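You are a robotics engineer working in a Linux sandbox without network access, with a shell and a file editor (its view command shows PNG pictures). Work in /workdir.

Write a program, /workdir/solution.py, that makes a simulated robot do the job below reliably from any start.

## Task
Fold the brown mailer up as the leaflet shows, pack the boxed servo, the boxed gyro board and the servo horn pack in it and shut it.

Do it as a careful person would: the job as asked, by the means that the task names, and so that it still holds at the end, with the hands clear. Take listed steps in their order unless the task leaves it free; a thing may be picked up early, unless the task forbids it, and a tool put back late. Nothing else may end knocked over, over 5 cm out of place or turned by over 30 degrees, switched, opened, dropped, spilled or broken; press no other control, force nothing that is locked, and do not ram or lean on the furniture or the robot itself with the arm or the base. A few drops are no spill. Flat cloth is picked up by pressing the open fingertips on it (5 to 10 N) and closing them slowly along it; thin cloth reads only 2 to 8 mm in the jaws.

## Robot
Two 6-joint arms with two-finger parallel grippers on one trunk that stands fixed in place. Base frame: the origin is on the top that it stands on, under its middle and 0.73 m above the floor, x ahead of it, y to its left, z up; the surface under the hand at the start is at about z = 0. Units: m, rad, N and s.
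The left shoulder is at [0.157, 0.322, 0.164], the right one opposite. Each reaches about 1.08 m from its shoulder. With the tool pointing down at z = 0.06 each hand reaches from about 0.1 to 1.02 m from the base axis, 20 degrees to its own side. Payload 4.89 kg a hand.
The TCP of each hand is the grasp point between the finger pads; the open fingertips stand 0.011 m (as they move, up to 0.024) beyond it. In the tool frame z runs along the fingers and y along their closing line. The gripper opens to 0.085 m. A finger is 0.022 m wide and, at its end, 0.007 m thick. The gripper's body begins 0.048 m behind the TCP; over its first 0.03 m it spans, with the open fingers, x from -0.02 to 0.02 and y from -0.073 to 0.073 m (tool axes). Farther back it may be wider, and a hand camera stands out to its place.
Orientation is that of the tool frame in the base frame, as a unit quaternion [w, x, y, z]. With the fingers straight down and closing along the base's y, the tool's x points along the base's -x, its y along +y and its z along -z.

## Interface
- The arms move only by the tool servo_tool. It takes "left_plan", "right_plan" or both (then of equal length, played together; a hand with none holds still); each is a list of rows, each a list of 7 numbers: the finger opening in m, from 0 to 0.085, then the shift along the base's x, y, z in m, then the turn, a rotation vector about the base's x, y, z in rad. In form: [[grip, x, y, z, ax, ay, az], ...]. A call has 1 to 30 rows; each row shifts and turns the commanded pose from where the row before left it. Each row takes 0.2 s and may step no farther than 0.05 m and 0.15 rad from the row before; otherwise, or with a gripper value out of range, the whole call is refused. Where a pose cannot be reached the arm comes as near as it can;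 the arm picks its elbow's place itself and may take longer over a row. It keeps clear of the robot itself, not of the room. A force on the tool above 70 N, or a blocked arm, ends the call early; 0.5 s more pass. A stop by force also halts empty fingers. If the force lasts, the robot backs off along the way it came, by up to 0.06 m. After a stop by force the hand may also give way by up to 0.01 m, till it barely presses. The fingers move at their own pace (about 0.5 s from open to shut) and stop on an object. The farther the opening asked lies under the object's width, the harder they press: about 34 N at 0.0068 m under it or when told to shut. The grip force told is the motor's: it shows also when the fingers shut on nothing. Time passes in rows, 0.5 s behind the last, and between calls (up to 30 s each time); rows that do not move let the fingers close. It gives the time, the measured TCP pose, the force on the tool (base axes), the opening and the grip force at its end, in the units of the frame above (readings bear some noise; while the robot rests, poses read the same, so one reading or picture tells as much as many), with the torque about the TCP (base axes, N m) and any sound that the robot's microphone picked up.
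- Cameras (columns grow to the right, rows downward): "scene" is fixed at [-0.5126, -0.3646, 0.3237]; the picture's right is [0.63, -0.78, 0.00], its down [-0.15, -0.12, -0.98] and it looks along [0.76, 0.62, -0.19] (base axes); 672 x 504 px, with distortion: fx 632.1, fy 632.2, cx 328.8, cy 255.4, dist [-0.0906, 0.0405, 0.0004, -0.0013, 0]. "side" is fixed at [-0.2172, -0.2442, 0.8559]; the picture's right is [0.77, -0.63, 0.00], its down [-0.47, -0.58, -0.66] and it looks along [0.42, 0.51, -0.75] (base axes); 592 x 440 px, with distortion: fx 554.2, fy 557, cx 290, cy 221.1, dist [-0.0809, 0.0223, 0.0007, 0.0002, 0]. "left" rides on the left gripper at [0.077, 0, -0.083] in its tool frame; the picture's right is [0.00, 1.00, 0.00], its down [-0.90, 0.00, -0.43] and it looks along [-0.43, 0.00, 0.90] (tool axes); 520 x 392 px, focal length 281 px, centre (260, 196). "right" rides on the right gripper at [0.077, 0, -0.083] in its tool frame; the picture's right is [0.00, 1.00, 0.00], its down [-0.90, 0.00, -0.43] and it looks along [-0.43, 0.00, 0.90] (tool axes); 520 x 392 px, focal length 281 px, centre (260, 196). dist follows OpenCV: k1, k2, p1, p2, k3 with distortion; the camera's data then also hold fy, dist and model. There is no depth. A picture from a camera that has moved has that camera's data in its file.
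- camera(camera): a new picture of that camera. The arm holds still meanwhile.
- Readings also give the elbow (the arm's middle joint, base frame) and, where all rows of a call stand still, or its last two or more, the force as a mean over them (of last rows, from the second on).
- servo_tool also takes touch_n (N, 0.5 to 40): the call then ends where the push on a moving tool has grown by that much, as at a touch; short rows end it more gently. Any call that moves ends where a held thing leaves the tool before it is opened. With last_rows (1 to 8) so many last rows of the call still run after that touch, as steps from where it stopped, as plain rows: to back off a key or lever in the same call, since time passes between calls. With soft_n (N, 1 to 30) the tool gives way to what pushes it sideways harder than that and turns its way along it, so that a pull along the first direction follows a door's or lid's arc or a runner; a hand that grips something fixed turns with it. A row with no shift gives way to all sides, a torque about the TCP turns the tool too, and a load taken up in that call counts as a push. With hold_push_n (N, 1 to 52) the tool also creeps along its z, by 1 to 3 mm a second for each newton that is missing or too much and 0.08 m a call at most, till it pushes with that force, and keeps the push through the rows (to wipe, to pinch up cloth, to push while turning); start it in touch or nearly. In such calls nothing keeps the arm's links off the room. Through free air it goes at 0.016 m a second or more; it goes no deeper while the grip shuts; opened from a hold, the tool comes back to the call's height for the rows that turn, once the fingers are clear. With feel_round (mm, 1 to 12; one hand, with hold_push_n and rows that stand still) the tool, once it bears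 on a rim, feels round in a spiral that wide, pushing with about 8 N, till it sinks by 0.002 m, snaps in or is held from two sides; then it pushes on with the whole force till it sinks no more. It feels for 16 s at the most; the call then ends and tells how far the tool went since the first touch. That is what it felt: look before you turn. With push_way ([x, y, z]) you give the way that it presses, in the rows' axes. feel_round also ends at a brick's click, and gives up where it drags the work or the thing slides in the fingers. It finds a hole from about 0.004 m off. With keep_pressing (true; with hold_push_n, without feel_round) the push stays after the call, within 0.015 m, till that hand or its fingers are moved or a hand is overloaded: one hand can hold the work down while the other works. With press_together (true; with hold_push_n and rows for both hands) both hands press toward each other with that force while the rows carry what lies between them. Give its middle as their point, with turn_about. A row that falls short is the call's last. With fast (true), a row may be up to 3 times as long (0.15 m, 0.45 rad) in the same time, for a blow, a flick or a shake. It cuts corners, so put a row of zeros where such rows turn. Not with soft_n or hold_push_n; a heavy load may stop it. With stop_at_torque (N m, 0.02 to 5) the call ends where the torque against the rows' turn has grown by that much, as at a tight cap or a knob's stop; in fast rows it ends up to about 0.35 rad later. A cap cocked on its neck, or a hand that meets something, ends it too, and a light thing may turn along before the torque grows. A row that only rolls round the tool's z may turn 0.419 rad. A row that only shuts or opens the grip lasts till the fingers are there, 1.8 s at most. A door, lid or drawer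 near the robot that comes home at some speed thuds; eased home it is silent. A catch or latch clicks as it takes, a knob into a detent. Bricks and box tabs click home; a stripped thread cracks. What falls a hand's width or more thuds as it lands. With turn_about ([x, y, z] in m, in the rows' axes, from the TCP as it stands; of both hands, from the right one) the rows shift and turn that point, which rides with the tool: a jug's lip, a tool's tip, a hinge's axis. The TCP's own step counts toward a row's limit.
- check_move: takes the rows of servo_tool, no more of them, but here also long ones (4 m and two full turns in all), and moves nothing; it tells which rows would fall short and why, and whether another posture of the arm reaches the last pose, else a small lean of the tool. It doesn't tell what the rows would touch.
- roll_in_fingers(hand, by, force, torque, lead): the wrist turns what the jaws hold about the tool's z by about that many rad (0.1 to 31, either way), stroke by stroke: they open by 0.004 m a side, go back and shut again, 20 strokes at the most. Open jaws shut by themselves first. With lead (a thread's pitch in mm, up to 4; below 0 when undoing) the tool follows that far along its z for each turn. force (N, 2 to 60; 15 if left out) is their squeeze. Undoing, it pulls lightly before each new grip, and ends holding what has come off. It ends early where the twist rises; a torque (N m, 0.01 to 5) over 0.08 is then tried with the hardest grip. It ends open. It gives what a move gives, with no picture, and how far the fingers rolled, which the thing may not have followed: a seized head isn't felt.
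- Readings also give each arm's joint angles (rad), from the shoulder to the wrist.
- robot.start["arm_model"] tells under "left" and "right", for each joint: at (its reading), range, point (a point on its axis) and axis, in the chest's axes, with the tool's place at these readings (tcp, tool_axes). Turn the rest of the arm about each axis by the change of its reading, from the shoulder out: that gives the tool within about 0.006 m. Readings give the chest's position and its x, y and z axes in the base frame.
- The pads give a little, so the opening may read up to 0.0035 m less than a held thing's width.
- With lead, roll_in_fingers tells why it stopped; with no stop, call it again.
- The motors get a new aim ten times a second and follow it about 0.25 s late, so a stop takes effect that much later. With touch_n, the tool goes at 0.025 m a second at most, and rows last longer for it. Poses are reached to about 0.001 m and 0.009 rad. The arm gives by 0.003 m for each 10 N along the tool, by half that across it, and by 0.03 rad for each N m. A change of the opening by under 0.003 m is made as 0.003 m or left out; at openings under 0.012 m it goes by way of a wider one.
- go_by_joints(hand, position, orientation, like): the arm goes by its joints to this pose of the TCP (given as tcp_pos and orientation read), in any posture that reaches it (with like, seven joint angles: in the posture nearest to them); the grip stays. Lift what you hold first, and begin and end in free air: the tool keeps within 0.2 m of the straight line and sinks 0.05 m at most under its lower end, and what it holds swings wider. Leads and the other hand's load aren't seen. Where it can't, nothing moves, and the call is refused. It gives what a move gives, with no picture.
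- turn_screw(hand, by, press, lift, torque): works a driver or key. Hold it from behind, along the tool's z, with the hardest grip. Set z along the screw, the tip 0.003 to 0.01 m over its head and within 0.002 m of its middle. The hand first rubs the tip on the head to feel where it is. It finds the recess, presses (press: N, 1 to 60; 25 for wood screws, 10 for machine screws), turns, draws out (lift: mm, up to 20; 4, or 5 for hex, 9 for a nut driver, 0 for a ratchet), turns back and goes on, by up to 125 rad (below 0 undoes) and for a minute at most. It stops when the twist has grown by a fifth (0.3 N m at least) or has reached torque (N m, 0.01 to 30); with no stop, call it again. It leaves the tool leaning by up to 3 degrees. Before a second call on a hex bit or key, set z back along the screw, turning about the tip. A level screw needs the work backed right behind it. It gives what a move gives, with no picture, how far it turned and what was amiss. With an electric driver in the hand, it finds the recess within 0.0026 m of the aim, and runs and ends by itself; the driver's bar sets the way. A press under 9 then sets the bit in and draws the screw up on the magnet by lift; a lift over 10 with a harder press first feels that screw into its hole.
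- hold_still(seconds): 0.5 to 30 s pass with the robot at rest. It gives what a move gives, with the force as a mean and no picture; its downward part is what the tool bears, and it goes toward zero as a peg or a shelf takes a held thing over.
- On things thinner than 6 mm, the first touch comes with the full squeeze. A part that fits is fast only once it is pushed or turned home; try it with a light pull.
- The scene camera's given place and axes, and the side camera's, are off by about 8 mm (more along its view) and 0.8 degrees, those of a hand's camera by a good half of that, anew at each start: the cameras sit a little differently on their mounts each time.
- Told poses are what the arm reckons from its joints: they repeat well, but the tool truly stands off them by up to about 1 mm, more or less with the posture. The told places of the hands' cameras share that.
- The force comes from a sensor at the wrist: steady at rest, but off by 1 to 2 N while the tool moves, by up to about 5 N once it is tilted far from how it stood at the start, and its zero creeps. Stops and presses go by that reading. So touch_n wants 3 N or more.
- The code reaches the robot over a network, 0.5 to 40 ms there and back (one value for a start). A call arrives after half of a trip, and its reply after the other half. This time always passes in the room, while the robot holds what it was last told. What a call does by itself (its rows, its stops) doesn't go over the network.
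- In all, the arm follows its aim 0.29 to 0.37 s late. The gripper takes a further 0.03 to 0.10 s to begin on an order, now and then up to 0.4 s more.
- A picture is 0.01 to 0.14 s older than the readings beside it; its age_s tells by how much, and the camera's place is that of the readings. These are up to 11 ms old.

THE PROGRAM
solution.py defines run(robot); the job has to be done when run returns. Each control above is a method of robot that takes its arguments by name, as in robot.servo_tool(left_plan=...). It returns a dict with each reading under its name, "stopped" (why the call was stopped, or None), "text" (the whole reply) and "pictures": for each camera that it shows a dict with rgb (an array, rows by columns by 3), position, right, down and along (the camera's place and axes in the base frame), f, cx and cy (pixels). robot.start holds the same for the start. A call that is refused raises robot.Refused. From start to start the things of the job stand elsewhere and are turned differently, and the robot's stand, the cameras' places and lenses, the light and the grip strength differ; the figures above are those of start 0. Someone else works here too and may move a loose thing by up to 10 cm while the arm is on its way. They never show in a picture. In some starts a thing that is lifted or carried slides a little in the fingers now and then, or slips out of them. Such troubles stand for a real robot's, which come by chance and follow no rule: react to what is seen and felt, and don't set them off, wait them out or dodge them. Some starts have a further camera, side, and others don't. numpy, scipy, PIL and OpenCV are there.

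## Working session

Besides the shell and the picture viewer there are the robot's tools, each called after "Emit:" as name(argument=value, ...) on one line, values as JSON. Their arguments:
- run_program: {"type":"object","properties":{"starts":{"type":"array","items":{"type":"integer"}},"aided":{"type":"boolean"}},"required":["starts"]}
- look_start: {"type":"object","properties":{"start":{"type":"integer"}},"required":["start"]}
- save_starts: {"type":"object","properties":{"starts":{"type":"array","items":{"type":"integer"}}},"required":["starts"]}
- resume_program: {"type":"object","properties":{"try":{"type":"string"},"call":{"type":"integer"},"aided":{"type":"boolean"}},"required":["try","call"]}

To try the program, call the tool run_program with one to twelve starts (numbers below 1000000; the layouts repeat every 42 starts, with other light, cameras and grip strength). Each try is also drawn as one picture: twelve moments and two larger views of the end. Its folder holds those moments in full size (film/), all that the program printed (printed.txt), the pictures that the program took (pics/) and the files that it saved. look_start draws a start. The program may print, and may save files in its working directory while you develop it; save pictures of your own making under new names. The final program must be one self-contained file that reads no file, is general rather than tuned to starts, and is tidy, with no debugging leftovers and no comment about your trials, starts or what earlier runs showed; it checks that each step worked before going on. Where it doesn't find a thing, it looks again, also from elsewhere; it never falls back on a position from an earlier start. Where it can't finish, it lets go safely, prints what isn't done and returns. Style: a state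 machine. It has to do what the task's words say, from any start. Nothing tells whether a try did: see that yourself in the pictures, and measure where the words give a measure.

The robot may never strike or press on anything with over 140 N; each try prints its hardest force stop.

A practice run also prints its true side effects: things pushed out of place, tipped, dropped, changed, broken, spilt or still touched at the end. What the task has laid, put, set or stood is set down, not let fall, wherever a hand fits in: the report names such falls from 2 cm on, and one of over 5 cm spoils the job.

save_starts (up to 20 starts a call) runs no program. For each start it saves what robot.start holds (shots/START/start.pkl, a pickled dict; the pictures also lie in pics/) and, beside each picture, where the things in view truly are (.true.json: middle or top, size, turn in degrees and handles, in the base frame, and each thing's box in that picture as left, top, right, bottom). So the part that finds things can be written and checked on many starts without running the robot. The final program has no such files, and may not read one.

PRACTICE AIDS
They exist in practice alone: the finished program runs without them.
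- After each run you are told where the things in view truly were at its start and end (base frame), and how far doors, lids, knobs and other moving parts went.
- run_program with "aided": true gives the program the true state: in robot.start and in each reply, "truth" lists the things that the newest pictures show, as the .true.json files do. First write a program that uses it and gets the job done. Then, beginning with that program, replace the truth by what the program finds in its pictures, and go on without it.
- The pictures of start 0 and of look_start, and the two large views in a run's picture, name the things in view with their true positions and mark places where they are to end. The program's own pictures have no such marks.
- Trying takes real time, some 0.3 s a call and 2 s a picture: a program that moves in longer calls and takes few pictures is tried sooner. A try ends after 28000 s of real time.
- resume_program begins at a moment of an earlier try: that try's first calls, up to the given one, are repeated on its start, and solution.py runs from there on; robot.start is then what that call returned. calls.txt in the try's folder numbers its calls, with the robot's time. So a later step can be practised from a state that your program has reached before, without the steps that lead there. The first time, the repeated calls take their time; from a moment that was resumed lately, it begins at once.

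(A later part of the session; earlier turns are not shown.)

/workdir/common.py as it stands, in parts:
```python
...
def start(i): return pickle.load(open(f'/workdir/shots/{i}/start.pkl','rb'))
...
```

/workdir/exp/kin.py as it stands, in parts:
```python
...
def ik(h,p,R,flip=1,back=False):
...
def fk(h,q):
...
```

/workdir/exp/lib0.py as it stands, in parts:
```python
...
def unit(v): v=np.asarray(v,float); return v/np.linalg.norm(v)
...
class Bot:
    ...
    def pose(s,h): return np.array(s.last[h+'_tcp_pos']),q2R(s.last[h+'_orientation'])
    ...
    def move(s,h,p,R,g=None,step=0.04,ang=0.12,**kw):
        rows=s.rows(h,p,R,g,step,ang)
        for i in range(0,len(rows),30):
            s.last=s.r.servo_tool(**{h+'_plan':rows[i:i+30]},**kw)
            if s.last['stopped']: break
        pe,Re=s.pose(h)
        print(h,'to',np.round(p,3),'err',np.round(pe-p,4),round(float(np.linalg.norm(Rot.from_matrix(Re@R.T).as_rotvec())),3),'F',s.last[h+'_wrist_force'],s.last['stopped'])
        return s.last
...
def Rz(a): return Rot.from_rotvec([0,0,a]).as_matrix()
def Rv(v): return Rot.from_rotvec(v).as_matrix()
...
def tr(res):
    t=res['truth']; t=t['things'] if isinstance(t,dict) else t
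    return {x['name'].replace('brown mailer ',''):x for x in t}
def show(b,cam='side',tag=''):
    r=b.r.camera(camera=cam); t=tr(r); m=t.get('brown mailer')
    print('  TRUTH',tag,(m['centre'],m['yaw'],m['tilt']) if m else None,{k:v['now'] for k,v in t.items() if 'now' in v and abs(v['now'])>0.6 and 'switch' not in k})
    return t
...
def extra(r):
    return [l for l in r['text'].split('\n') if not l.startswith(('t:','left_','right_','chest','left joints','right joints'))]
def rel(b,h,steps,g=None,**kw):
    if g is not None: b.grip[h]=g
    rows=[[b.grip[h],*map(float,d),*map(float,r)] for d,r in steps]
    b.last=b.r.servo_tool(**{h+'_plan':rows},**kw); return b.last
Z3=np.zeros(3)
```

View /workdir/v/leaf_s.jpg

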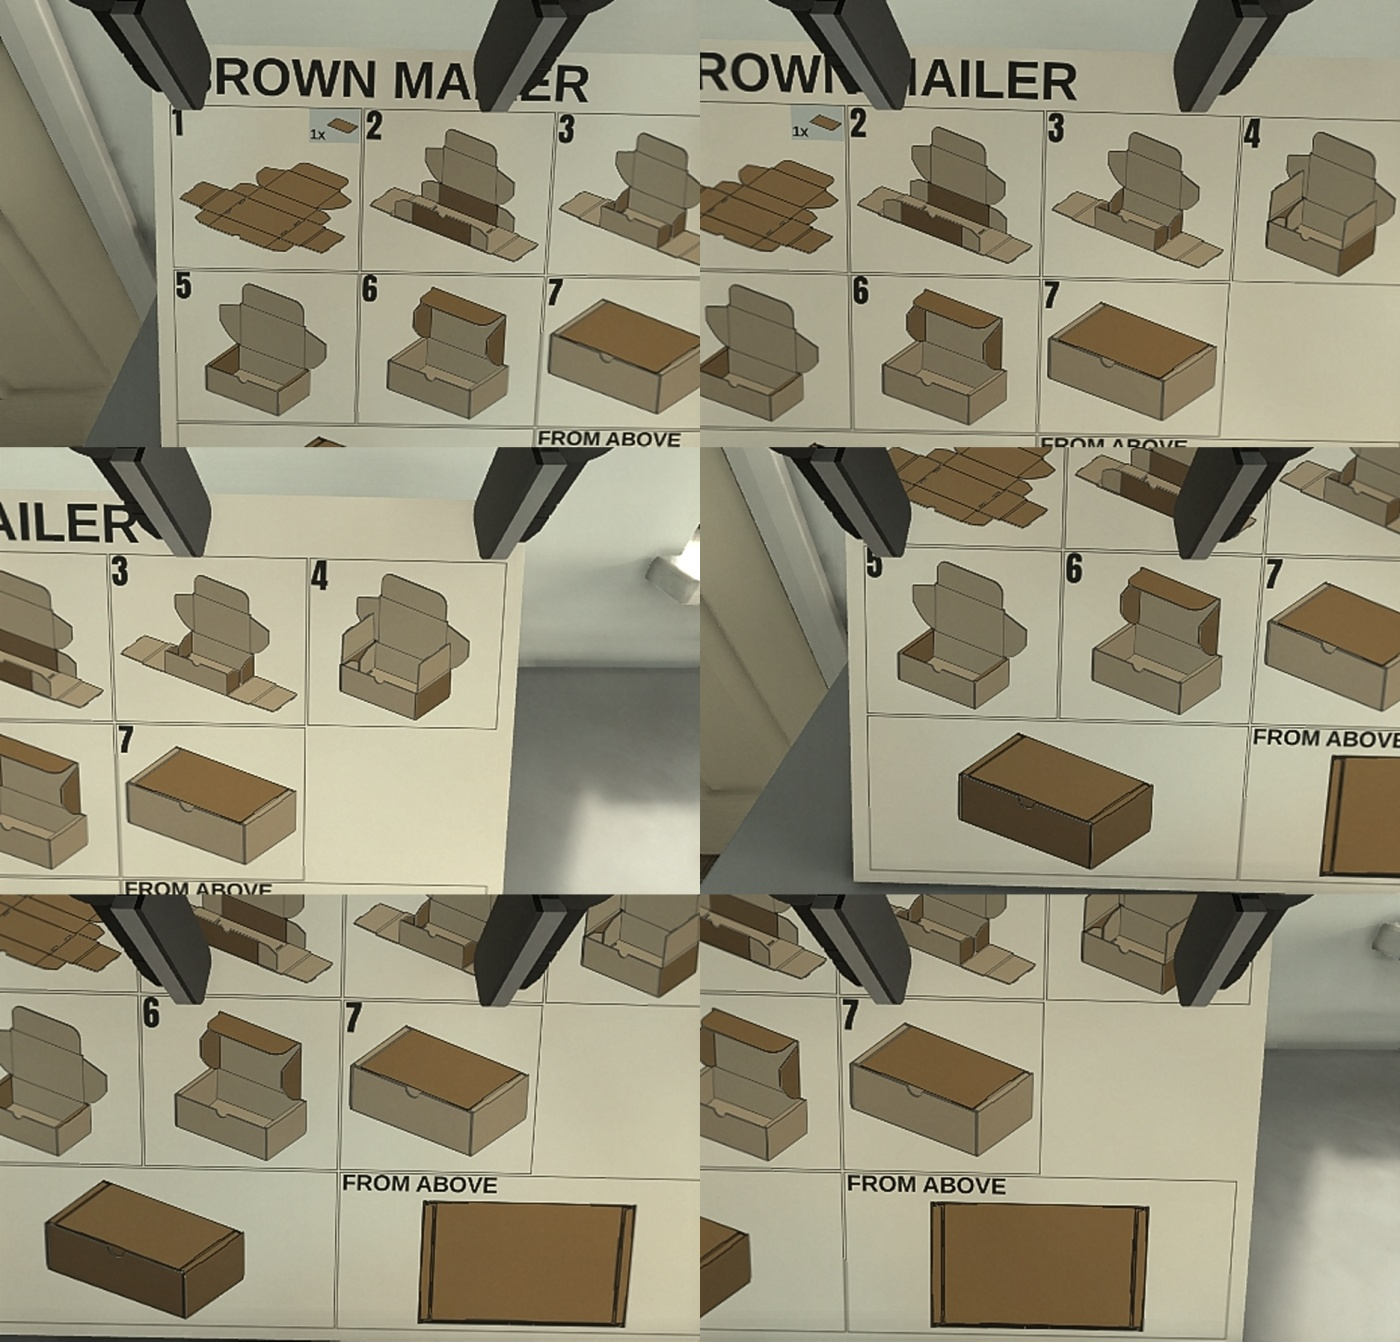

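View /workdir/v/A_s.jpg

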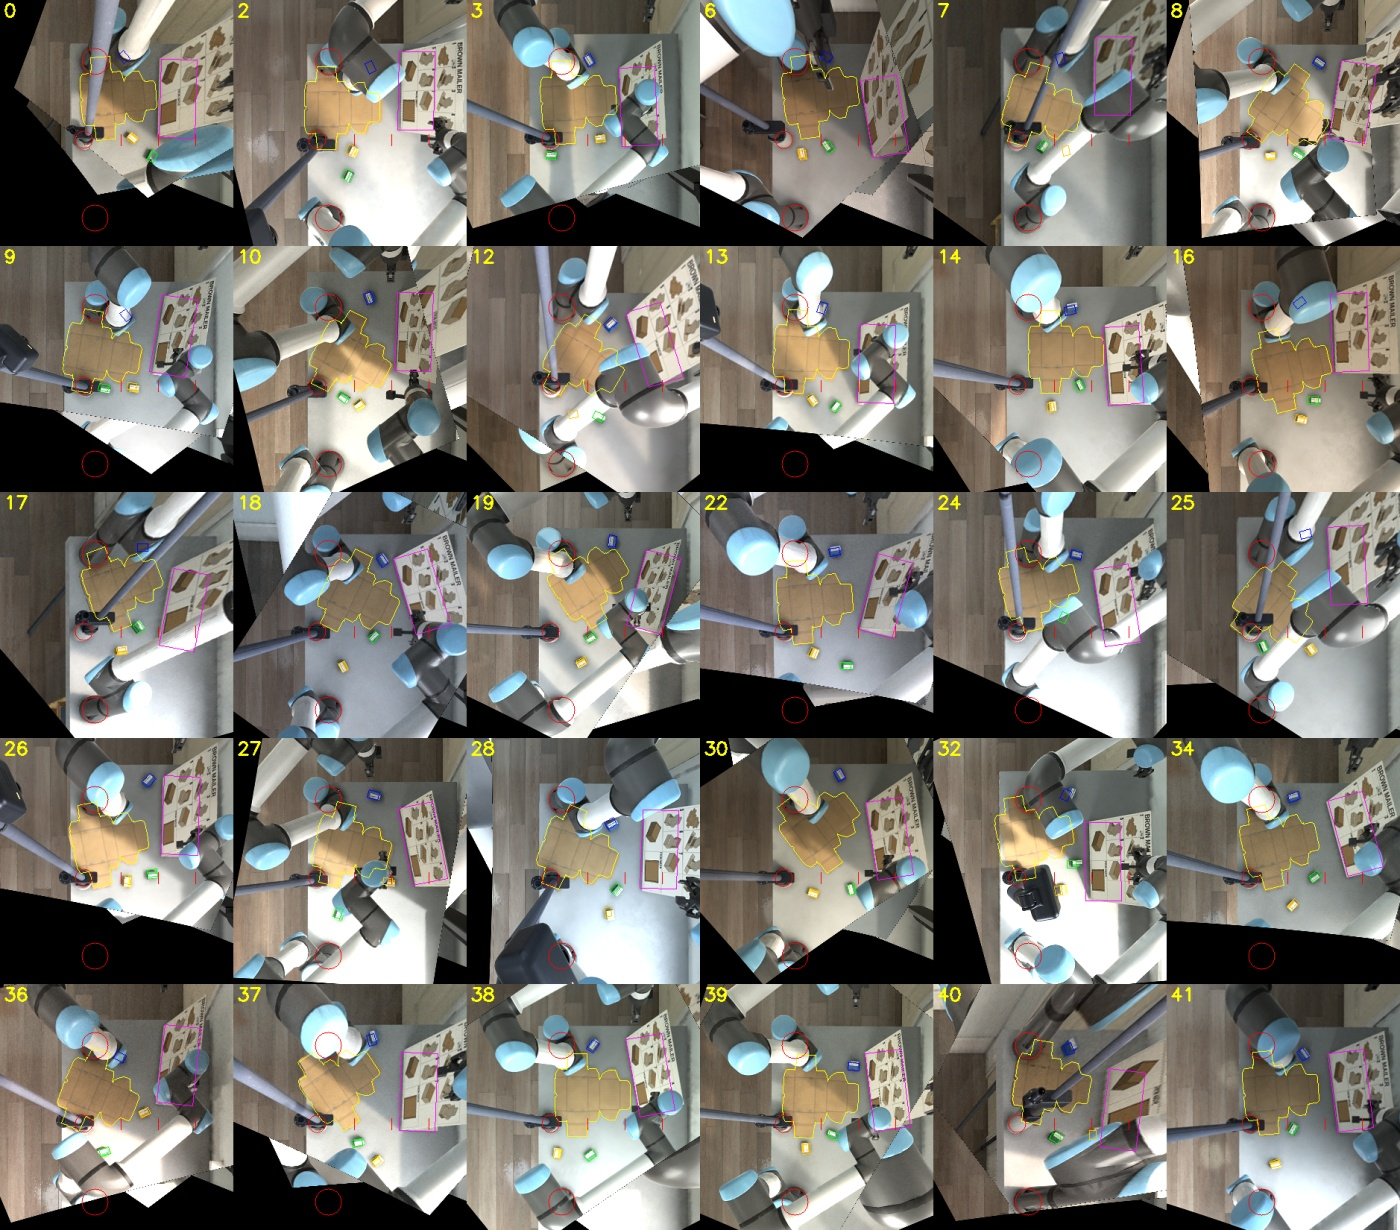

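View /workdir/v/B_s.jpg

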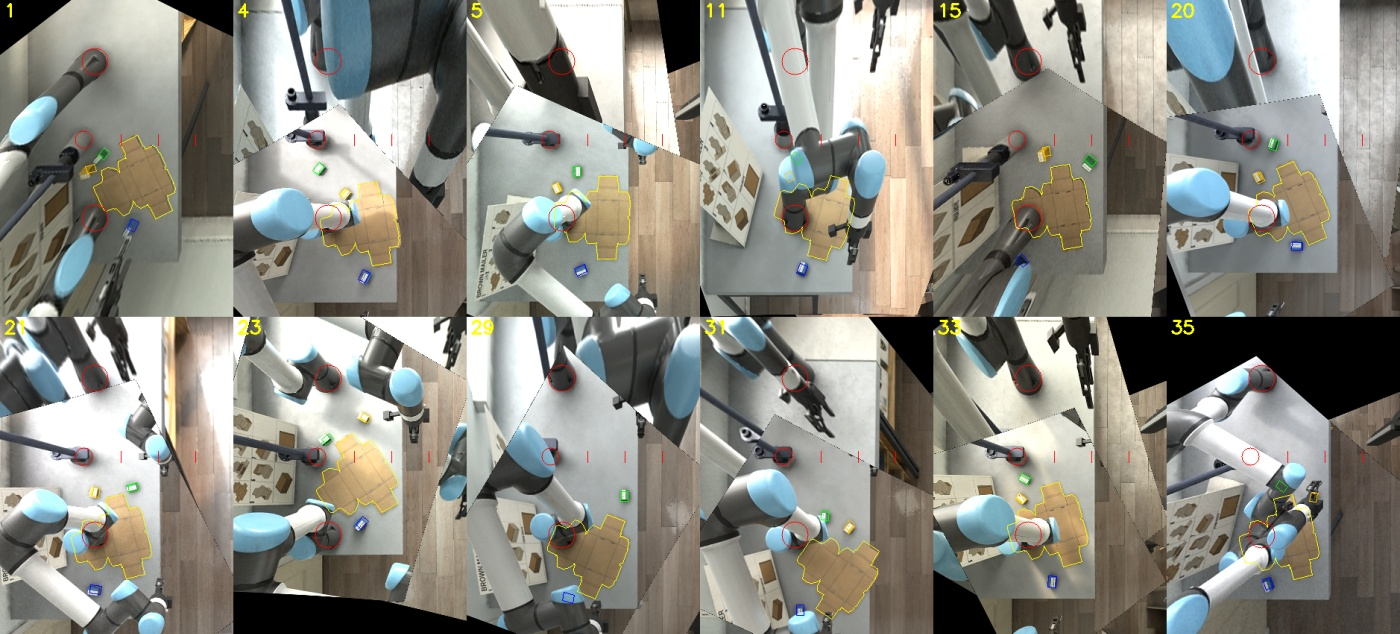

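```bash
cd /workdir; cat > exp/fitcol.py <<'EOF'
import pickle,re,sys,numpy as np
exec(open('exp/lib0.py').read()); exec(open('exp/kin.py').read())
d=pickle.load(open('runs/014_start23/probes.pkl','rb'))
def seg(a,b,r,name,step=0.01):
    n=max(2,int(np.linalg.norm(b-a)/step)+1); return [(a+(b-a)*t,r,name) for t in np.linspace(0,1,n)]
def handsph(w):
    y=0.037-(0.0854-w)/2; z=np.sqrt(0.0575**2-y*y); tip=0.011+z-0.044; b0=-0.1384; S=[]
    ang=np.arctan2(0.037,0.044)-np.arctan2(y,z)
    dv=np.array([0.0306+0.0315*np.cos(ang)+0.00376*np.sin(ang),b0+0.0549+0.0315*np.sin(ang)-0.00376*np.cos(ang)])
    for s in (1,-1):
        P=lambda x,yy,zz: np.array([x,s*yy,zz])
        for x in (-0.0075,0,0.0075): S+=seg(P(x,w/2+0.0035,tip-0.0035),P(x,w/2+0.0035,tip-0.0375),0.0037,'pad',0.005)
        for x in (-0.007,0.007):
            S+=seg(P(x,w/2+0.007,tip-0.036),P(x,w/2+0.0255,tip-0.051),0.006,'foll',0.006)
            S+=seg(P(x,w/2+0.0255,tip-0.051),P(x,*dv),0.006,'coup',0.006)
            S+=seg(P(x,0.0306,b0+0.0549),P(x,*dv),0.007,'driv',0.006)
        for x in (-0.0135,0,0.0135): S+=seg(P(x,0.0132,b0+0.0609),P(x,w/2+0.0075,tip-0.0445),0.006,'spr',0.006)
    S+=seg(np.array([0,0,b0]),np.array([0,0,b0+0.036]),0.0385,'gbase')
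    S+=[(np.array([0.077,0,-0.083])+0.012*np.array([0.43,0,-0.9]),0.02,'cam')]
    return S
def spheres(h,q,w):
    p,R,k=fk(h,q); el,e,w1,v,wc,B=k['el'],k['e'],k['w1'],k['v'],k['wc'],k['base']; z=R[:,2]
    u1=unit(e-B); u2=unit(w1-e)
    S=seg(B-0.1*UP,B+0.02*UP,0.06,'sh')+seg(B+0.038*el,B+0.158*el,0.06,'ua1')+seg(B+0.138*el,B+0.138*el+0.4*u1,0.05,'ua2',0.02)
    S+=seg(e+0.027*el,e+0.147*el,0.055,'fa1')+seg(e+0.007*el+0.01*u2,e+0.007*el+0.39*u2,0.038,'fa2',0.02)
    S+=seg(w1-0.013*el,w1+0.127*el,0.04,'w1')+seg(wc-0.11*v,wc+0.01*v,0.04,'w2a')+seg(wc-0.02*z,wc+0.1*z,0.04,'w2b')
    S+=[(p+R@c,r,n) for c,r,n in handsph(w)]
    return np.array([s[0] for s in S]),np.array([s[1] for s in S]),np.array([s[2] for s in S])
def mind(A,B):
    Dm=np.linalg.norm(A[0][:,None]-B[0][None],axis=2)-A[1][:,None]-B[1][None]; i,j=np.unravel_index(Dm.argmin(),Dm.shape); return Dm[i,j],A[2][i],B[2][j]
def sub(A,names): m=np.isin(A[2],names); return A[0][m],A[1][m],A[2][m]
def onset(x):
    m=re.search(r'short by ([0-9.]+) m',x['text']); L=np.linalg.norm(x['p']-x['p0'])
    return 1-float(m.group(1))/L if m else None
def at(x,s):
    rv=Rot.from_matrix(x['R']@x['R0'].T).as_rotvec(); return x['p0']+s*(x['p']-x['p0']),Rv(s*rv)@x['R0']
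if __name__=='__main__':
    import collections
    for lo,hi,tag in [(250,400,'own'),(400,500,'leftbase'),(500,1020,'other')]:
        res=collections.defaultdict(list); free=collections.defaultdict(list)
        for x in d[lo:hi]:
            s=onset(x); L=spheres('left',x['ql'],x['grip']['left'])
            def dist(s):
                q=ik('right',*at(x,s))
                if q is None: return None
                A=spheres('right',q,x['grip']['right'])
                if tag=='own':
                    a=mind(sub(A,['pad','foll','coup','driv','spr','gbase','cam','w2b','w2a']),sub(A,['sh','ua1','ua2']))
                    b=mind(sub(A,['pad','foll','coup','driv','spr','cam']),sub(A,['fa2','w1']))
                    c=mind(sub(A,['w1']),sub(A,['sh','ua1','ua2']))
                    return min(a,b,c)
                return mind(A,L)
            if s is None:
                r=dist(1.0)
                if r: free[r[1:]].append(r[0])
            elif 'meet' in x['text']:
                r=dist(s)
                if r: res[r[1:]].append(r[0])
        print(tag)
        for k,v in sorted(res.items(),key=lambda a:-len(a[1]))[:22]: print('  hit',*k,len(v),np.round(np.percentile(v,[0,25,50,75,100])*1000),'free min',np.round(min(free.get(k,[9]))*1000))
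EOF
time python3 exp/fitcol.py
```

```text
own
  hit cam ua1 65 [ 3. 16. 18. 21. 37.] free min 61.0
  hit driv ua1 34 [13. 24. 28. 30. 37.] free min 36.0
  hit pad ua1 11 [22. 27. 29. 30. 32.] free min 34.0
  hit coup ua1 10 [22. 26. 28. 30. 31.] free min 9000
  hit w1 sh 7 [37. 37. 38. 38. 39.] free min 9000
  hit foll ua1 3 [13. 16. 19. 22. 26.] free min 9000
  hit cam sh 2 [16. 17. 18. 19. 20.] free min 9000
  hit spr ua1 1 [26. 26. 26. 26. 26.] free min 32.0
  hit coup sh 1 [25. 25. 25. 25. 25.] free min 9000
leftbase
  hit driv ua1 50 [ 2.  5.  9. 19. 35.] free min 9000
  hit coup ua1 11 [15. 19. 30. 31. 40.] free min 9000
  hit cam ua1 10 [ 3.  8. 13. 15. 24.] free min 9000
  hit w2a ua2 8 [ 4.  5. 12. 25. 32.] free min 9000
  hit spr ua1 6 [17. 30. 34. 36. 47.] free min 28.0
  hit gbase ua1 4 [21. 24. 25. 28. 35.] free min 9000
  hit cam ua2 3 [22. 23. 23. 26. 29.] free min 9000
  hit pad ua1 3 [ 6. 16. 25. 29. 33.] free min 9000
  hit foll ua1 2 [21. 23. 25. 27. 29.] free min 9000
  hit driv ua2 1 [36. 36. 36. 36. 36.] free min 9000
  hit w2b ua2 1 [14. 14. 14. 14. 14.] free min 9000
other
  hit w2b w2a 39 [-9. -6. -0.  4. 14.] free min 24.0
  hit driv w2b 29 [-44. -14.  -9.   2.   7.] free min -38.0
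  hit cam w2b 28 [-40. -16.  -3.  -1.   3.] free min -33.0
  hit w2a w2a 26 [-11.  -8.  -6.  -4.  -2.] free min 9000
  hit gbase w2a 16 [ 2. 10. 14. 17. 23.] free min 35.0
  hit w2a w2b 13 [-9. -7. -5. -4.  3.] free min -8.0
  hit gbase gbase 13 [-49. -37. -28. -21. -10.] free min -64.0
  hit driv w2a 11 [-8. -3. -1.  1.  4.] free min -1.0
  hit driv gbase 11 [-39. -32. -21. -15. -10.] free min -37.0
  hit coup gbase 11 [-40. -38. -18. -15.  -5.] free min -37.0
  hit foll w2b 11 [-13.  -3.  -1.   0.   4.] free min 9000
  hit w2b w2b 10 [-11.   7.  11.  14.  19.] free min 9000
  hit coup w2b 10 [-43.  -5.  -3.   1.  13.] free min 9000
  hit pad gbase 8 [-36. -23. -13. -10.  13.] free min -30.0
  hit pad w2b 8 [-19. -11.  -3.   2.   9.] free min -11.0
  hit gbase w2b 8 [-20. -11.  -9.  -2.  10.] free min 32.0
  hit pad driv 7 [-9. -5.  5. 12. 15.] free min -8.0
  hit cam w2a 7 [-11.  -8.  -6.  -5.   0.] free min -12.0
  hit cam gbase 7 [-44. -40. -34. -22. -16.] free min -41.0
  hit gbase driv 6 [-37. -32. -28. -20. -12.] free min -38.0
  hit foll gbase 4 [-29. -26. -24. -18.  -1.] free min 9000
  hit coup driv 3 [-10.  -9.  -8.  -7.  -7.] free min -10.0
real	0m8.685s
user	0m7.208s
sys	0m1.251s
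```

```bash
cd /workdir; cat > exp/fitpole.py <<'EOF'
exec(open('exp/fitcol.py').read().split("if __name__")[0])
from scipy.optimize import minimize
H=[];F=[]
for x in d[:250]:
    s=onset(x)
    q=ik('right',*at(x,1.0 if s is None else s))
    if q is None: continue
    A=spheres('right',q,0.0)
    if s is None: F.append(A)
    elif "robot's body" in x['text']: H.append(A)
print(len(H),len(F))
def segd(A,a,b):
    ab=b-a; t=np.clip((A[0]-a)@ab/(ab@ab),0,1); dd=np.linalg.norm(A[0]-a-t[:,None]*ab,axis=1)-A[1]; return dd.min(),A[2][dd.argmin()],A[0][dd.argmin()]
def model(A,v):
    a=segd(A,np.array([0,0,0]),np.array([0,0,v[0]])); b=segd(A,np.array([v[2],0,0.1]),np.array([v[3],0,0.8]))
    return min((a[0]-v[1],'foot',a[1],a[2]),(b[0]-v[4],'pole',b[1],b[2]),key=lambda t:t[0])
def cost(v):
    h=np.array([model(A,v)[0] for A in H]); f=np.array([model(A,v)[0] for A in F])
    return np.sum(np.abs(h))+np.sum(np.maximum(-f,0))
r=minimize(cost,[0.05,0.06,0.0,-0.1,0.04],method='Nelder-Mead',options=dict(maxiter=500)); print(r.x)
h=[model(A,r.x) for A in H]
print(np.round(np.percentile([a[0] for a in h],[0,10,25,50,75,90,100])*1000)); print(np.round(sorted(model(A,r.x)[0]*1000 for A in F)[:10]))
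for a in sorted(h,key=lambda t:-t[0])[:12]: print(round(a[0]*1000),a[1],a[2],np.round(a[3],3))
import collections; print(collections.Counter((a[1],str(a[2])) for a in h))
EOF
time python3 exp/fitpole.py; ls runs/005_start23/pics | head -20
```

```text
130 115
[ 0.06459574  0.04607253 -0.00035939 -0.16662674  0.01768282]
[-12.  -4.  -2.   0.   2.   4.  35.]
[-1. -0.  3.  4.  5.  5.  5.  8.  8.  9.]
35 foot foll [ 0.044 -0.074  0.078]
14 pole gbase [ 0.012 -0.032  0.32 ]
14 pole w2b [ 0.02  -0.021  0.309]
9 pole w2a [0.011 0.029 0.316]
9 pole gbase [-0.001 -0.033  0.346]
9 foot pad [0.058 0.013 0.042]
9 foot pad [0.057 0.013 0.042]
9 pole cam [-0.055  0.046  0.289]
7 pole w2a [-0.003  0.025  0.369]
6 pole w2a [-0.019  0.032  0.419]
6 foot pad [ 0.008 -0.055  0.049]
5 pole w2a [-0.007  0.02   0.383]
Counter({('pole', 'w2a'): 40, ('pole', 'cam'): 37, ('pole', 'driv'): 21, ('foot', 'pad'): 11, ('pole', 'w2b'): 7, ('pole', 'gbase'): 5, ('pole', 'pad'): 3, ('foot', 'foll'): 2, ('foot', 'coup'): 2, ('foot', 'spr'): 1, ('pole', 'coup'): 1})
000_left.json
000_left.png
000_right.json
000_right.png
000_scene.json
000_scene.png
000_side.json
000_side.png
012_side.json
012_side.png
015_side.json
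015_side.png
017_side.json
017_side.png
019_side.json
019_side.png
020_left.json
020_left.png
022_side.json
022_side.png
real	0m7.265s
user	0m7.144s
sys	0m0.077s
```

```bash
cd /workdir; cat > exp/e7.py <<'EOF'
def run(robot):
    b=Bot(robot); c=np.array([0.271,-0.088,0]); M=Rz(123*D)
    W=lambda x,y,z: c+M@np.array([x,y,z])/1000
    R=Rz(0.3)@np.diag([-1.,1,-1])
    b.move('left',np.array([0.4,0.45,0.3]),np.diag([-1.,1,-1]))
    b.move('right',W(0,0,150),R,0.085)
    b.move('right',W(0,0,25),R)
    b.move('right',W(0,0,0),R,step=0.004,touch_n=5)
    show(b,'right')
    for f in (5,10,20):
        rel(b,'right',[(Z3,Z3)]*4,hold_push_n=f)
        print(b.pose('right')[0],b.last['right_wrist_force'])
        for k in range(2):
            rel(b,'right',[(np.array([0.003,0,0]),Z3)]*5,hold_push_n=f)
            print(b.pose('right')[0],b.last['right_wrist_force'],b.last['right_ft_torque'],extra(b.last))
        show(b,'right')
        rel(b,'right',[(Z3,UP*2*D)]*5,hold_push_n=f)
        print(b.pose('right')[0],b.last['right_wrist_force'],b.last['right_ft_torque'],extra(b.last))
        show(b,'right')
        rel(b,'right',[(Z3,-UP*2*D)]*5,hold_push_n=f)
        rel(b,'right',[(np.array([-0.003,0,0]),Z3)]*10,hold_push_n=f)
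        show(b,'right')
    b.move('right',W(0,0,150),R)
    print(robot.start['truth'])
EOF
cat exp/lib0.py exp/kin.py exp/e7.py > solution.py
```

```text
(no output)
```

Emit:
run_program(starts=[23], aided=true)

```text
start 23: the program ran to its end; ended at 44 s after 33 calls; force stops 1, the hardest at 70 N; side effects: none; picture: runs/015_start23/film.png
truly, at the start (base frame, m): brown mailer middle [0.271, -0.088, 0.002], turned 123.0 degrees; boxed servo middle [0.241, -0.355, 0.01], turned -131.0 degrees; brown mailer inside top [0.267, -0.09, 0.003], turned 123.0 degrees; boxed gyro board middle [0.056, 0.094, 0.009], turned 40.0 degrees; servo horn pack middle [0.261, 0.208, 0.009], turned -30.0 degrees; brown mailer front wall middle [0.344, -0.04, 0.002], turned to 0.0 degrees (shut 90.0, open 0.0); brown mailer left front ear middle [0.406, -0.137, 0.002], turned to -0.0 degrees (shut 90.0, open 0.0); brown mailer right front ear middle [0.28, 0.055, 0.002], turned to -0.0 degrees (shut 90.0, open 0.0); brown mailer left inner wall middle [0.377, -0.251, 0.002], turned to 0.0 degrees (shut 90.0, open 0.0); brown mailer left wall top middle [0.358, -0.222, 0.002], turned to 0.0 degrees (shut 90.0, open 0.0)
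truly, at the end (base frame, m): brown mailer middle [0.264, -0.086, 0.002], turned 123.0 degrees; boxed servo middle [0.241, -0.355, 0.01], turned -131.0 degrees; brown mailer inside top [0.261, -0.088, 0.003], turned 123.0 degrees; boxed gyro board middle [0.056, 0.094, 0.009], turned 40.0 degrees; servo horn pack middle [0.261, 0.208, 0.009], turned -30.0 degrees; brown mailer front wall middle [0.338, -0.038, 0.002], turned to 0.3 degrees (shut 90.0, open 0.0); brown mailer back wall middle [0.19, -0.133, 0.002], turned to 0.0 degrees (shut 90.0, open 0.0); brown mailer left outer wall middle [0.332, -0.191, 0.002], turned to 0.0 degrees (shut 90.0, open 0.0); brown mailer right outer wall middle [0.197, 0.02, 0.002], turned to 0.4 degrees (shut 90.0, open 0.0); brown mailer left front ear middle [0.399, -0.136, 0.002], turned to 0.3 degrees (shut 90.0, open 0.0); brown mailer left back ear middle [0.253, -0.229, 0.002], turned to 0.1 degrees (shut 90.0, open 0.0); brown mailer right front ear middle [0.276, 0.058, 0.002], turned to 0.3 degrees (shut 90.0, open 0.0); brown mailer right back ear middle [0.13, -0.035, 0.002], turned to 0.4 degrees (shut 90.0, open 0.0); brown mailer left wall top middle [0.35, -0.22, 0.002], turned to -0.0 degrees (shut 90.0, open 0.0); brown mailer right wall top middle [0.178, 0.049, 0.002], turned to -0.1 degrees (shut 90.0, open 0.0); brown mailer lid middle [0.117, -0.179, 0.002], turned to -0.0 degrees (shut 90.0, open 0.0)
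truly, parts that move: brown mailer front wall turns from 90 (shut) to 0 (open) degrees: 0 at the start, 0 to 0.3 on the way, 0.3 at the end; brown mailer left front ear turns from 90 (shut) to 0 (open) degrees: -0 at the start, -0 to 0.3 on the way, 0.3 at the end; brown mailer right front ear turns from 90 (shut) to 0 (open) degrees: -0 at the start, -0 to 0.3 on the way, 0.3 at the end; brown mailer left inner wall turns from 90 (shut) to 0 (open) degrees: 0 at the start, 0 to 0 on the way, 0 at the end; brown mailer left wall top turns from 90 (shut) to 0 (open) degrees: 0 at the start, 0 to 0 on the way, -0 at the end; brown mailer back wall turns from 90 (shut) to 0 (open) degrees: -0 at the start, -0 to -0 on the way, 0 at the end; brown mailer left outer wall turns from 90 (shut) to 0 (open) degrees: -0 at the start, -0 to 0.3 on the way, 0 at the end; brown mailer right outer wall turns from 90 (shut) to 0 (open) degrees: -0 at the start, -0 to 0.4 on the way, 0.4 at the end
 0.2739 -0.0872  0.008 ] [2.4, -0.9, 19.7]
[ 0.2762 -0.0872  0.009 ] [1.5, -0.2, 4.1] [-0.02, -0.02, 0.03] ['stops so far: 1, the hardest at 70 N', 'stopped in row 4 (right hand): the force on the tool passed its limit at 70 N (the readings are from after the stop); the commanded pose is now the measured one']
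[ 0.2899 -0.0871  0.007 ] [-5.9, -0.8, 18.5] [-0.05, -0.04, 0.02] ['stops so far: 1, the hardest at 70 N']
  TRUTH  ([0.288, -0.084, 0.002], 122.0, 0) {}
[ 0.2919 -0.087   0.0054] [-0.5, 0.7, 17.8] [-0.03, 0.01, -0.28] ['stops so far: 1, the hardest at 70 N']
  TRUTH  ([0.288, -0.084, 0.002], 122.0, 0) {}
  TRUTH  ([0.265, -0.085, 0.002], 123.0, 0) {}
right to [ 0.271 -0.088  0.15 ] err [-0.0035 -0.0011 -0.0067] 0.011 F [-0.1, -0.4, 0.0] None
[{'name': 'brown mailer', 'centre': [0.271, -0.088, 0.002], 'size': [0.186, 0.113, 0.003], 'yaw': 123.0, 'tilt': 0, 'foot_top_z': [0.0, 0.003]}, {'name': 'boxed servo', 'centre': [0.241, -0.355, 0.01], 'size': [0.058, 0.042, 0.02], 'yaw': -131.0, 'tilt': 0, 'foot_top_z': [0.0, 0.02]}, {'name': 'brown mailer inside', 'top': [0.267, -0.09, 0.003], 'size': [0.142, 0.086], 'yaw': 123.0}, {'name': 'boxed gyro board', 'centre': [0.056, 0.094, 0.009], 'size': [0.054, 0.038, 0.017], 'yaw': 40.0, 'tilt': 0, 'foot_top_z': [0.0, 0.017]}, {'name': 'servo horn pack', 'centre': [0.261, 0.208, 0.009], 'size': [0.05, 0.036, 0.017], 'yaw': -30.0, 'tilt': 0, 'foot_top_z': [0.0, 0.017]}, {'name': 'brown mailer front wall', 'centre': [0.344, -0.04, 0.002], 'moves': 'turns', 'axis': [0.55, -0.84, 0.0], 'pivot': [0.318, -0.057, 0.002], 'now': 0.0, 'shut_open': [90.0, 0.0]}, {'name': 'brown mailer left front ear', 'centre': [0.406, -0.137, 0.002], 'handles': [[0.414, -0.155, 0.002]], 'moves': 'turns', 'axis': [-0.84, -0.55, 0.0], 'pivot': [0.394, -0.115, 0.002], 'now': -0.0, 'shut_open': [90.0, 0.0]}, {'name': 'brown mailer right front ear', 'centre': [0.28, 0.055, 0.002], 'handles': [[0.266, 0.07, 0.002]], 'moves': 'turns', 'axis': [0.84, 0.55, 0.0], 'pivot': [0.296, 0.036, 0.002], 'now': -0.0, 'shut_open': [90.0, 0.0]}, {'name': 'brown mailer left inner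 wall', 'centre': [0.377, -0.251, 0.002], 'handles': [[0.39, -0.27, 0.002]], 'moves': 'turns', 'axis': [-0.84, -0.55, 0.0], 'pivot': [0.36, -0.225, 0.002], 'now': 0.0, 'shut_open': [90.0, 0.0]}, {'name': 'brown mailer left wall top', 'centre': [0.358, -0.222, 0.002], 'moves': 'turns', 'axis': [-0.84, -0.55, 0.0], 'pivot': [0.357, -0.219, 0.002], 'now': 0.0, 'shut_open': [90.0, 0.0]}]
```

```bash
cd /workdir; cat runs/015_start23/printed.txt | cut -c1-260 | head -40; cat runs/015_start23/calls.txt | cut -c1-200 | head -40
```

```text
left to [0.4  0.45 0.3 ] err [-0.0002 -0.0001 -0.0001] 0.005 F [0.0, -0.5, -0.4] None
right to [ 0.271 -0.088  0.15 ] err [-0.0001 -0.0011 -0.001 ] 0.006 F [0.3, -0.3, -0.2] None
right to [ 0.271 -0.088  0.025] err [0.0002 0.0003 0.0006] 0.005 F [-0.1, -0.5, 0.1] None
right to [ 0.271 -0.088  0.   ] err [0.0003 0.0003 0.014 ] 0.004 F [0.0, 0.5, 1.2] stopped in row 5 (right hand): the force on the tool changed by as much as was asked; the commanded pose now lies on the row's line, as far along as the tool got
  TRUTH  ([0.271, -0.088, 0.002], 123.0, 0) {}
[ 0.2713 -0.0878  0.0138] [-0.9, 0.1, 3.2]
[ 0.2857 -0.0881  0.0134] [-1.8, -0.2, 4.0] [-0.04, -0.02, 0.0] []
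[ 0.3011 -0.088   0.0136] [-1.8, -0.4, 3.4] [-0.07, -0.06, -0.07] []
  TRUTH  ([0.291, -0.086, 0.002], 123.0, 0) {}
[ 0.3022 -0.0877  0.0137] [-0.3, -0.1, 3.1] [0.0, -0.06, -0.11] []
  TRUTH  ([0.292, -0.086, 0.002], 123.0, 0) {}
  TRUTH  ([0.271, -0.088, 0.002], 123.0, 0) {}
[ 0.272  -0.0871  0.0135] [2.2, -2.3, 11.7]
[ 0.2854 -0.0875  0.0127] [-3.5, -0.3, 9.3] [0.1, 0.07, 0.06] []
[ 0.3009 -0.0877  0.0113] [-3.0, -0.6, 7.3] [0.05, -0.01, 0.06] []
  TRUTH  ([0.297, -0.085, 0.002], 122.0, 0) {}
[ 0.3022 -0.0875  0.0104] [-0.6, 1.3, 9.4] [0.13, 0.03, -0.18] []
  TRUTH  ([0.297, -0.085, 0.002], 122.0, 0) {}
  TRUTH  ([0.273, -0.086, 0.002], 122.0, 0) {}
[ 0.2739 -0.0872  0.008 ] [2.4, -0.9, 19.7]
[ 0.2762 -0.0872  0.009 ] [1.5, -0.2, 4.1] [-0.02, -0.02, 0.03] ['stops so far: 1, the hardest at 70 N', 'stopped in row 4 (right hand): the force on the tool passed its limit at 70 N (the readings are from after the stop); the commanded pose is now the measur
[ 0.2899 -0.0871  0.007 ] [-5.9, -0.8, 18.5] [-0.05, -0.04, 0.02] ['stops so far: 1, the hardest at 70 N']
  TRUTH  ([0.288, -0.084, 0.002], 122.0, 0) {}
[ 0.2919 -0.087   0.0054] [-0.5, 0.7, 17.8] [-0.03, 0.01, -0.28] ['stops so far: 1, the hardest at 70 N']
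  TRUTH  ([0.288, -0.084, 0.002], 122.0, 0) {}
  TRUTH  ([0.265, -0.085, 0.002], 123.0, 0) {}
right to [ 0.271 -0.088  0.15 ] err [-0.0035 -0.0011 -0.0067] 0.011 F [-0.1, -0.4, 0.0] None
[{'name': 'brown mailer', 'centre': [0.271, -0.088, 0.002], 'size': [0.186, 0.113, 0.003], 'yaw': 123.0, 'tilt': 0, 'foot_top_z': [0.0, 0.003]}, {'name': 'boxed servo', 'centre': [0.241, -0.355, 0.01], 'size': [0.058, 0.042, 0.02], 'yaw': -131.0, 'tilt': 0, 'f
1 2.9 s servo_tool
2 6.4 s servo_tool
3 7.9 s servo_tool
4 9.5 s servo_tool
5 9.5 s camera
6 11.0 s servo_tool
7 12.7 s servo_tool
8 14.4 s servo_tool
9 14.4 s camera
10 16.1 s servo_tool
11 16.1 s camera
12 17.8 s servo_tool
13 20.5 s servo_tool
14 20.5 s camera
15 22.0 s servo_tool
16 23.7 s servo_tool
17 25.3 s servo_tool
18 25.4 s camera
19 27.1 s servo_tool
20 27.2 s camera
21 28.9 s servo_tool
22 31.5 s servo_tool
23 31.6 s camera
24 33.1 s servo_tool
25 34.3 s servo_tool
26 36.0 s servo_tool
27 36.0 s camera
28 37.7 s servo_tool
29 37.8 s camera
30 39.4 s servo_tool
31 42.1 s servo_tool
32 42.1 s camera
33 43.6 s servo_tool
```

```bash
cd /workdir; cat > exp/e8.py <<'EOF'
def run(robot):
    b=Bot(robot); m=tr(robot.start)['brown mailer']; c=np.array(m['centre'])*[1,1,0]; M=Rz(m['yaw']*D)
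    W=lambda x,y,z: c+M@np.array([x,y,z])/1000
    R=Rz(0.3)@np.diag([-1.,1,-1])
    b.move('right',W(0,150,150),R,0.0)
    b.move('right',W(0,150,35),R)
    b.move('right',W(0,150,10),R,step=0.004,touch_n=5)
    show(b,'side')
    rel(b,'right',[(Z3,Z3)]*4,hold_push_n=10)
    for v in [(-0.03,0),(-0.02,-0.03),(0,-0.04),(0,-0.04),(0,-0.04),(0,0.1),(0,0.1),(0,0.05)]:
        n=int(np.hypot(*v)/0.008)+1
        rel(b,'right',[(np.array([*v,0])/n,Z3)]*n,hold_push_n=10)
        print(b.pose('right')[0],b.last['right_wrist_force'],b.last['right_ft_torque'],extra(b.last))
        show(b,'side')
EOF
cat exp/lib0.py exp/kin.py exp/e8.py > solution.py
```

```text
(no output)
```

Emit:
run_program(starts=[0], aided=true)

```text
start 0: the program ran to its end; ended at 21 s after 21 calls; force stops 0; side effects: pk mailer back is still touched; pk mailer lid is still touched; picture: runs/016_start0/film.png
truly, at the start (base frame, m): brown mailer middle [0.103, 0.221, 0.002], turned -86.0 degrees; boxed servo middle [0.214, 0.443, 0.01], turned -48.0 degrees; brown mailer inside top [0.107, 0.222, 0.003], turned -86.0 degrees; boxed gyro board middle [0.368, -0.091, 0.009], turned -116.0 degrees; servo horn pack middle [0.261, 0.004, 0.009], turned 141.0 degrees; mailer leaflet middle [0.506, 0.22, 0.133], turned -92.0 degrees; brown mailer right lid wing middle [0.285, 0.129, 0.002], turned to 0.0 degrees (shut 90.0, open 0.0); brown mailer tuck flap middle [0.36, 0.24, 0.002], turned to -0.0 degrees (shut 90.0, open 0.0); brown mailer lid middle [0.277, 0.234, 0.002], turned to -0.0 degrees (shut 90.0, open 0.0); brown mailer right back ear middle [0.198, 0.113, 0.002], turned to 0.0 degrees (shut 90.0, open 0.0); door lever middle [0.772, 0.762, 0.291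], turned to -0.0 degrees (shut 0.0, open 40.0); brown mailer back wall middle [0.191, 0.228, 0.002], turned to -0.0 degrees (shut 90.0, open 0.0); light switch rocker middle [0.733, 0.35, 0.463], turned to 7.0 degrees (shut -7.0, open 7.0); brown mailer left lid wing middle [0.27, 0.339, 0.002], turned to 0.0 degrees (shut 90.0, open 0.0); brown mailer right wall top middle [0.115, 0.062, 0.002], turned to 0.0 degrees (shut 90.0, open 0.0); brown mailer right inner wall middle [0.117, 0.028, 0.002], turned to 0.0 degrees (shut 90.0, open 0.0)
truly, at the end (base frame, m): brown mailer middle [0.107, 0.271, 0.002], turned -84.0 degrees; boxed servo middle [0.214, 0.443, 0.01], turned -48.0 degrees; brown mailer inside top [0.111, 0.272, 0.003], turned -84.0 degrees; boxed gyro board middle [0.368, -0.091, 0.009], turned -116.0 degrees; servo horn pack middle [0.261, 0.004, 0.009], turned 141.0 degrees; brown mailer right back ear middle [0.205, 0.165, 0.002], turned to 0.3 degrees (shut 90.0, open 0.0); brown mailer back wall middle [0.195, 0.28, 0.002], turned to -0.0 degrees (shut 90.0, open 0.0); brown mailer right lid wing middle [0.291, 0.183, 0.002], turned to 0.2 degrees (shut 90.0, open 0.0); brown mailer lid middle [0.281, 0.288, 0.002], turned to 0.1 degrees (shut 90.0, open 0.0); brown mailer right outer wall middle [0.119, 0.147, 0.002], turned to 0.0 degrees (shut 90.0, open 0.0); brown mailer tuck flap middle [0.363, 0.296, 0.002], turned to 0.0 degrees (shut 90.0, open 0.0); brown mailer right wall top middle [0.123, 0.112, 0.002], turned to 0.0 degrees (shut 90.0, open 0.0); brown mailer left lid wing middle [0.271, 0.393, 0.002], turned to 0.0 degrees (shut 90.0, open 0.0); brown mailer left back ear middle [0.183, 0.394, 0.002], turned to 0.0 degrees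 (shut 90.0, open 0.0); brown mailer right inner wall middle [0.126, 0.078, 0.002], turned to -0.0 degrees (shut 90.0, open 0.0); brown mailer right front ear middle [0.032, 0.149, 0.002], turned to 0.0 degrees (shut 90.0, open 0.0)
truly, parts that move: brown mailer right lid wing turns from 90 (shut) to 0 (open) degrees: 0 at the start, 0 to 0.2 on the way, 0.2 at the end; brown mailer tuck flap turns from 90 (shut) to 0 (open) degrees: -0 at the start, -0 to -0 on the way, 0 at the end; brown mailer lid turns from 90 (shut) to 0 (open) degrees: -0 at the start, -0 to 0.1 on the way, 0.1 at the end; brown mailer right back ear turns from 90 (shut) to 0 (open) degrees: 0 at the start, 0 to 0.3 on the way, 0.3 at the end; door lever turns from 0 (shut) to 40 (open) degrees: -0 at the start, -0 to -0 on the way, -0 at the end; brown mailer back wall turns from 90 (shut) to 0 (open) degrees: -0 at the start, -0 to -0 on the way, -0 at the end; light switch rocker turns from -7 (shut) to 7 (open) degrees: 7 at the start, 7 to 7 on the way, 7 at the end; brown mailer left lid wing turns from 90 (shut) to 0 (open) degrees: 0 at the start, 0 to 0 on the way, 0 at the end
right to [0.253 0.231 0.15 ] err [ 0.011  -0.0084  0.0054] 0.018 F [0.5, -0.3, 0.4] None
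right to [0.253 0.231 0.035] err [ 0.0055 -0.0033  0.0554] 0.011 F [0.1, 0.1, 0.2] None
right to [0.253 0.231 0.01 ] err [ 0.0057 -0.0036  0.0795] 0.011 F [0.2, 0.0, 0.0] None
  TRUTH  ([0.103, 0.221, 0.002], -86.0, 0) {}
[0.2553 0.2282 0.0721] [0.4, -0.1, 0.2] [0.02, 0.07, 0.0] ["right hand out of reach, approached as far as the arm can: row 1 (row 1: the arm would meet the robot's body; short by 0.005 m and 0.0 rad)"]
  TRUTH  ([0.103, 0.221, 0.002], -86.0, 0) {}
[0.2351 0.1982 0.0519] [0.3, -0.2, 0.0] [0.04, 0.05, 0.0] []
  TRUTH  ([0.103, 0.221, 0.002], -86.0, 0) {}
[0.2352 0.1579 0.0283] [0.4, 0.3, 0.5] [-0.05, 0.07, 0.01] []
  TRUTH  ([0.103, 0.221, 0.002], -86.0, 0) {}
[0.2356 0.1198 0.0272] [-0.2, 4.2, 10.4] [0.09, 0.01, -0.03] []
  TRUTH  ([0.105, 0.194, 0.002], -87.0, 0) {}
[0.236  0.0798 0.0267] [0.0, 4.7, 10.4] [0.04, 0.12, -0.05] []
  TRUTH  ([0.108, 0.164, 0.002], -89.0, 0) {}
[0.235  0.1773 0.027 ] [0.3, -3.3, 9.5] [-0.08, 0.06, -0.01] []
  TRUTH  ([0.107, 0.237, 0.002], -86.0, 0) {}
[0.2354 0.2248 0.0271] [0.3, -4.2, 10.1] [-0.08, 0.0, 0.03] ["right hand out of reach, approached as far as the arm can: row 7 (row 7: the arm would meet the robot's body; short by 0.006 m and 0.0 rad)"]
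  TRUTH  ([0.107, 0.271, 0.002], -84.0, 0) {}
[0.2354 0.2248 0.0271] [0.2, -4.4, 10.2] [-0.04, 0.0, 0.02] ["right hand out of reach, approached as far as the arm can: row 1 (row 1: the arm would meet the robot's body; short by 0.007 m and 0.0 rad)"]
  TRUTH  ([0.107, 0.271, 0.002], -84.0, 0) {}
```

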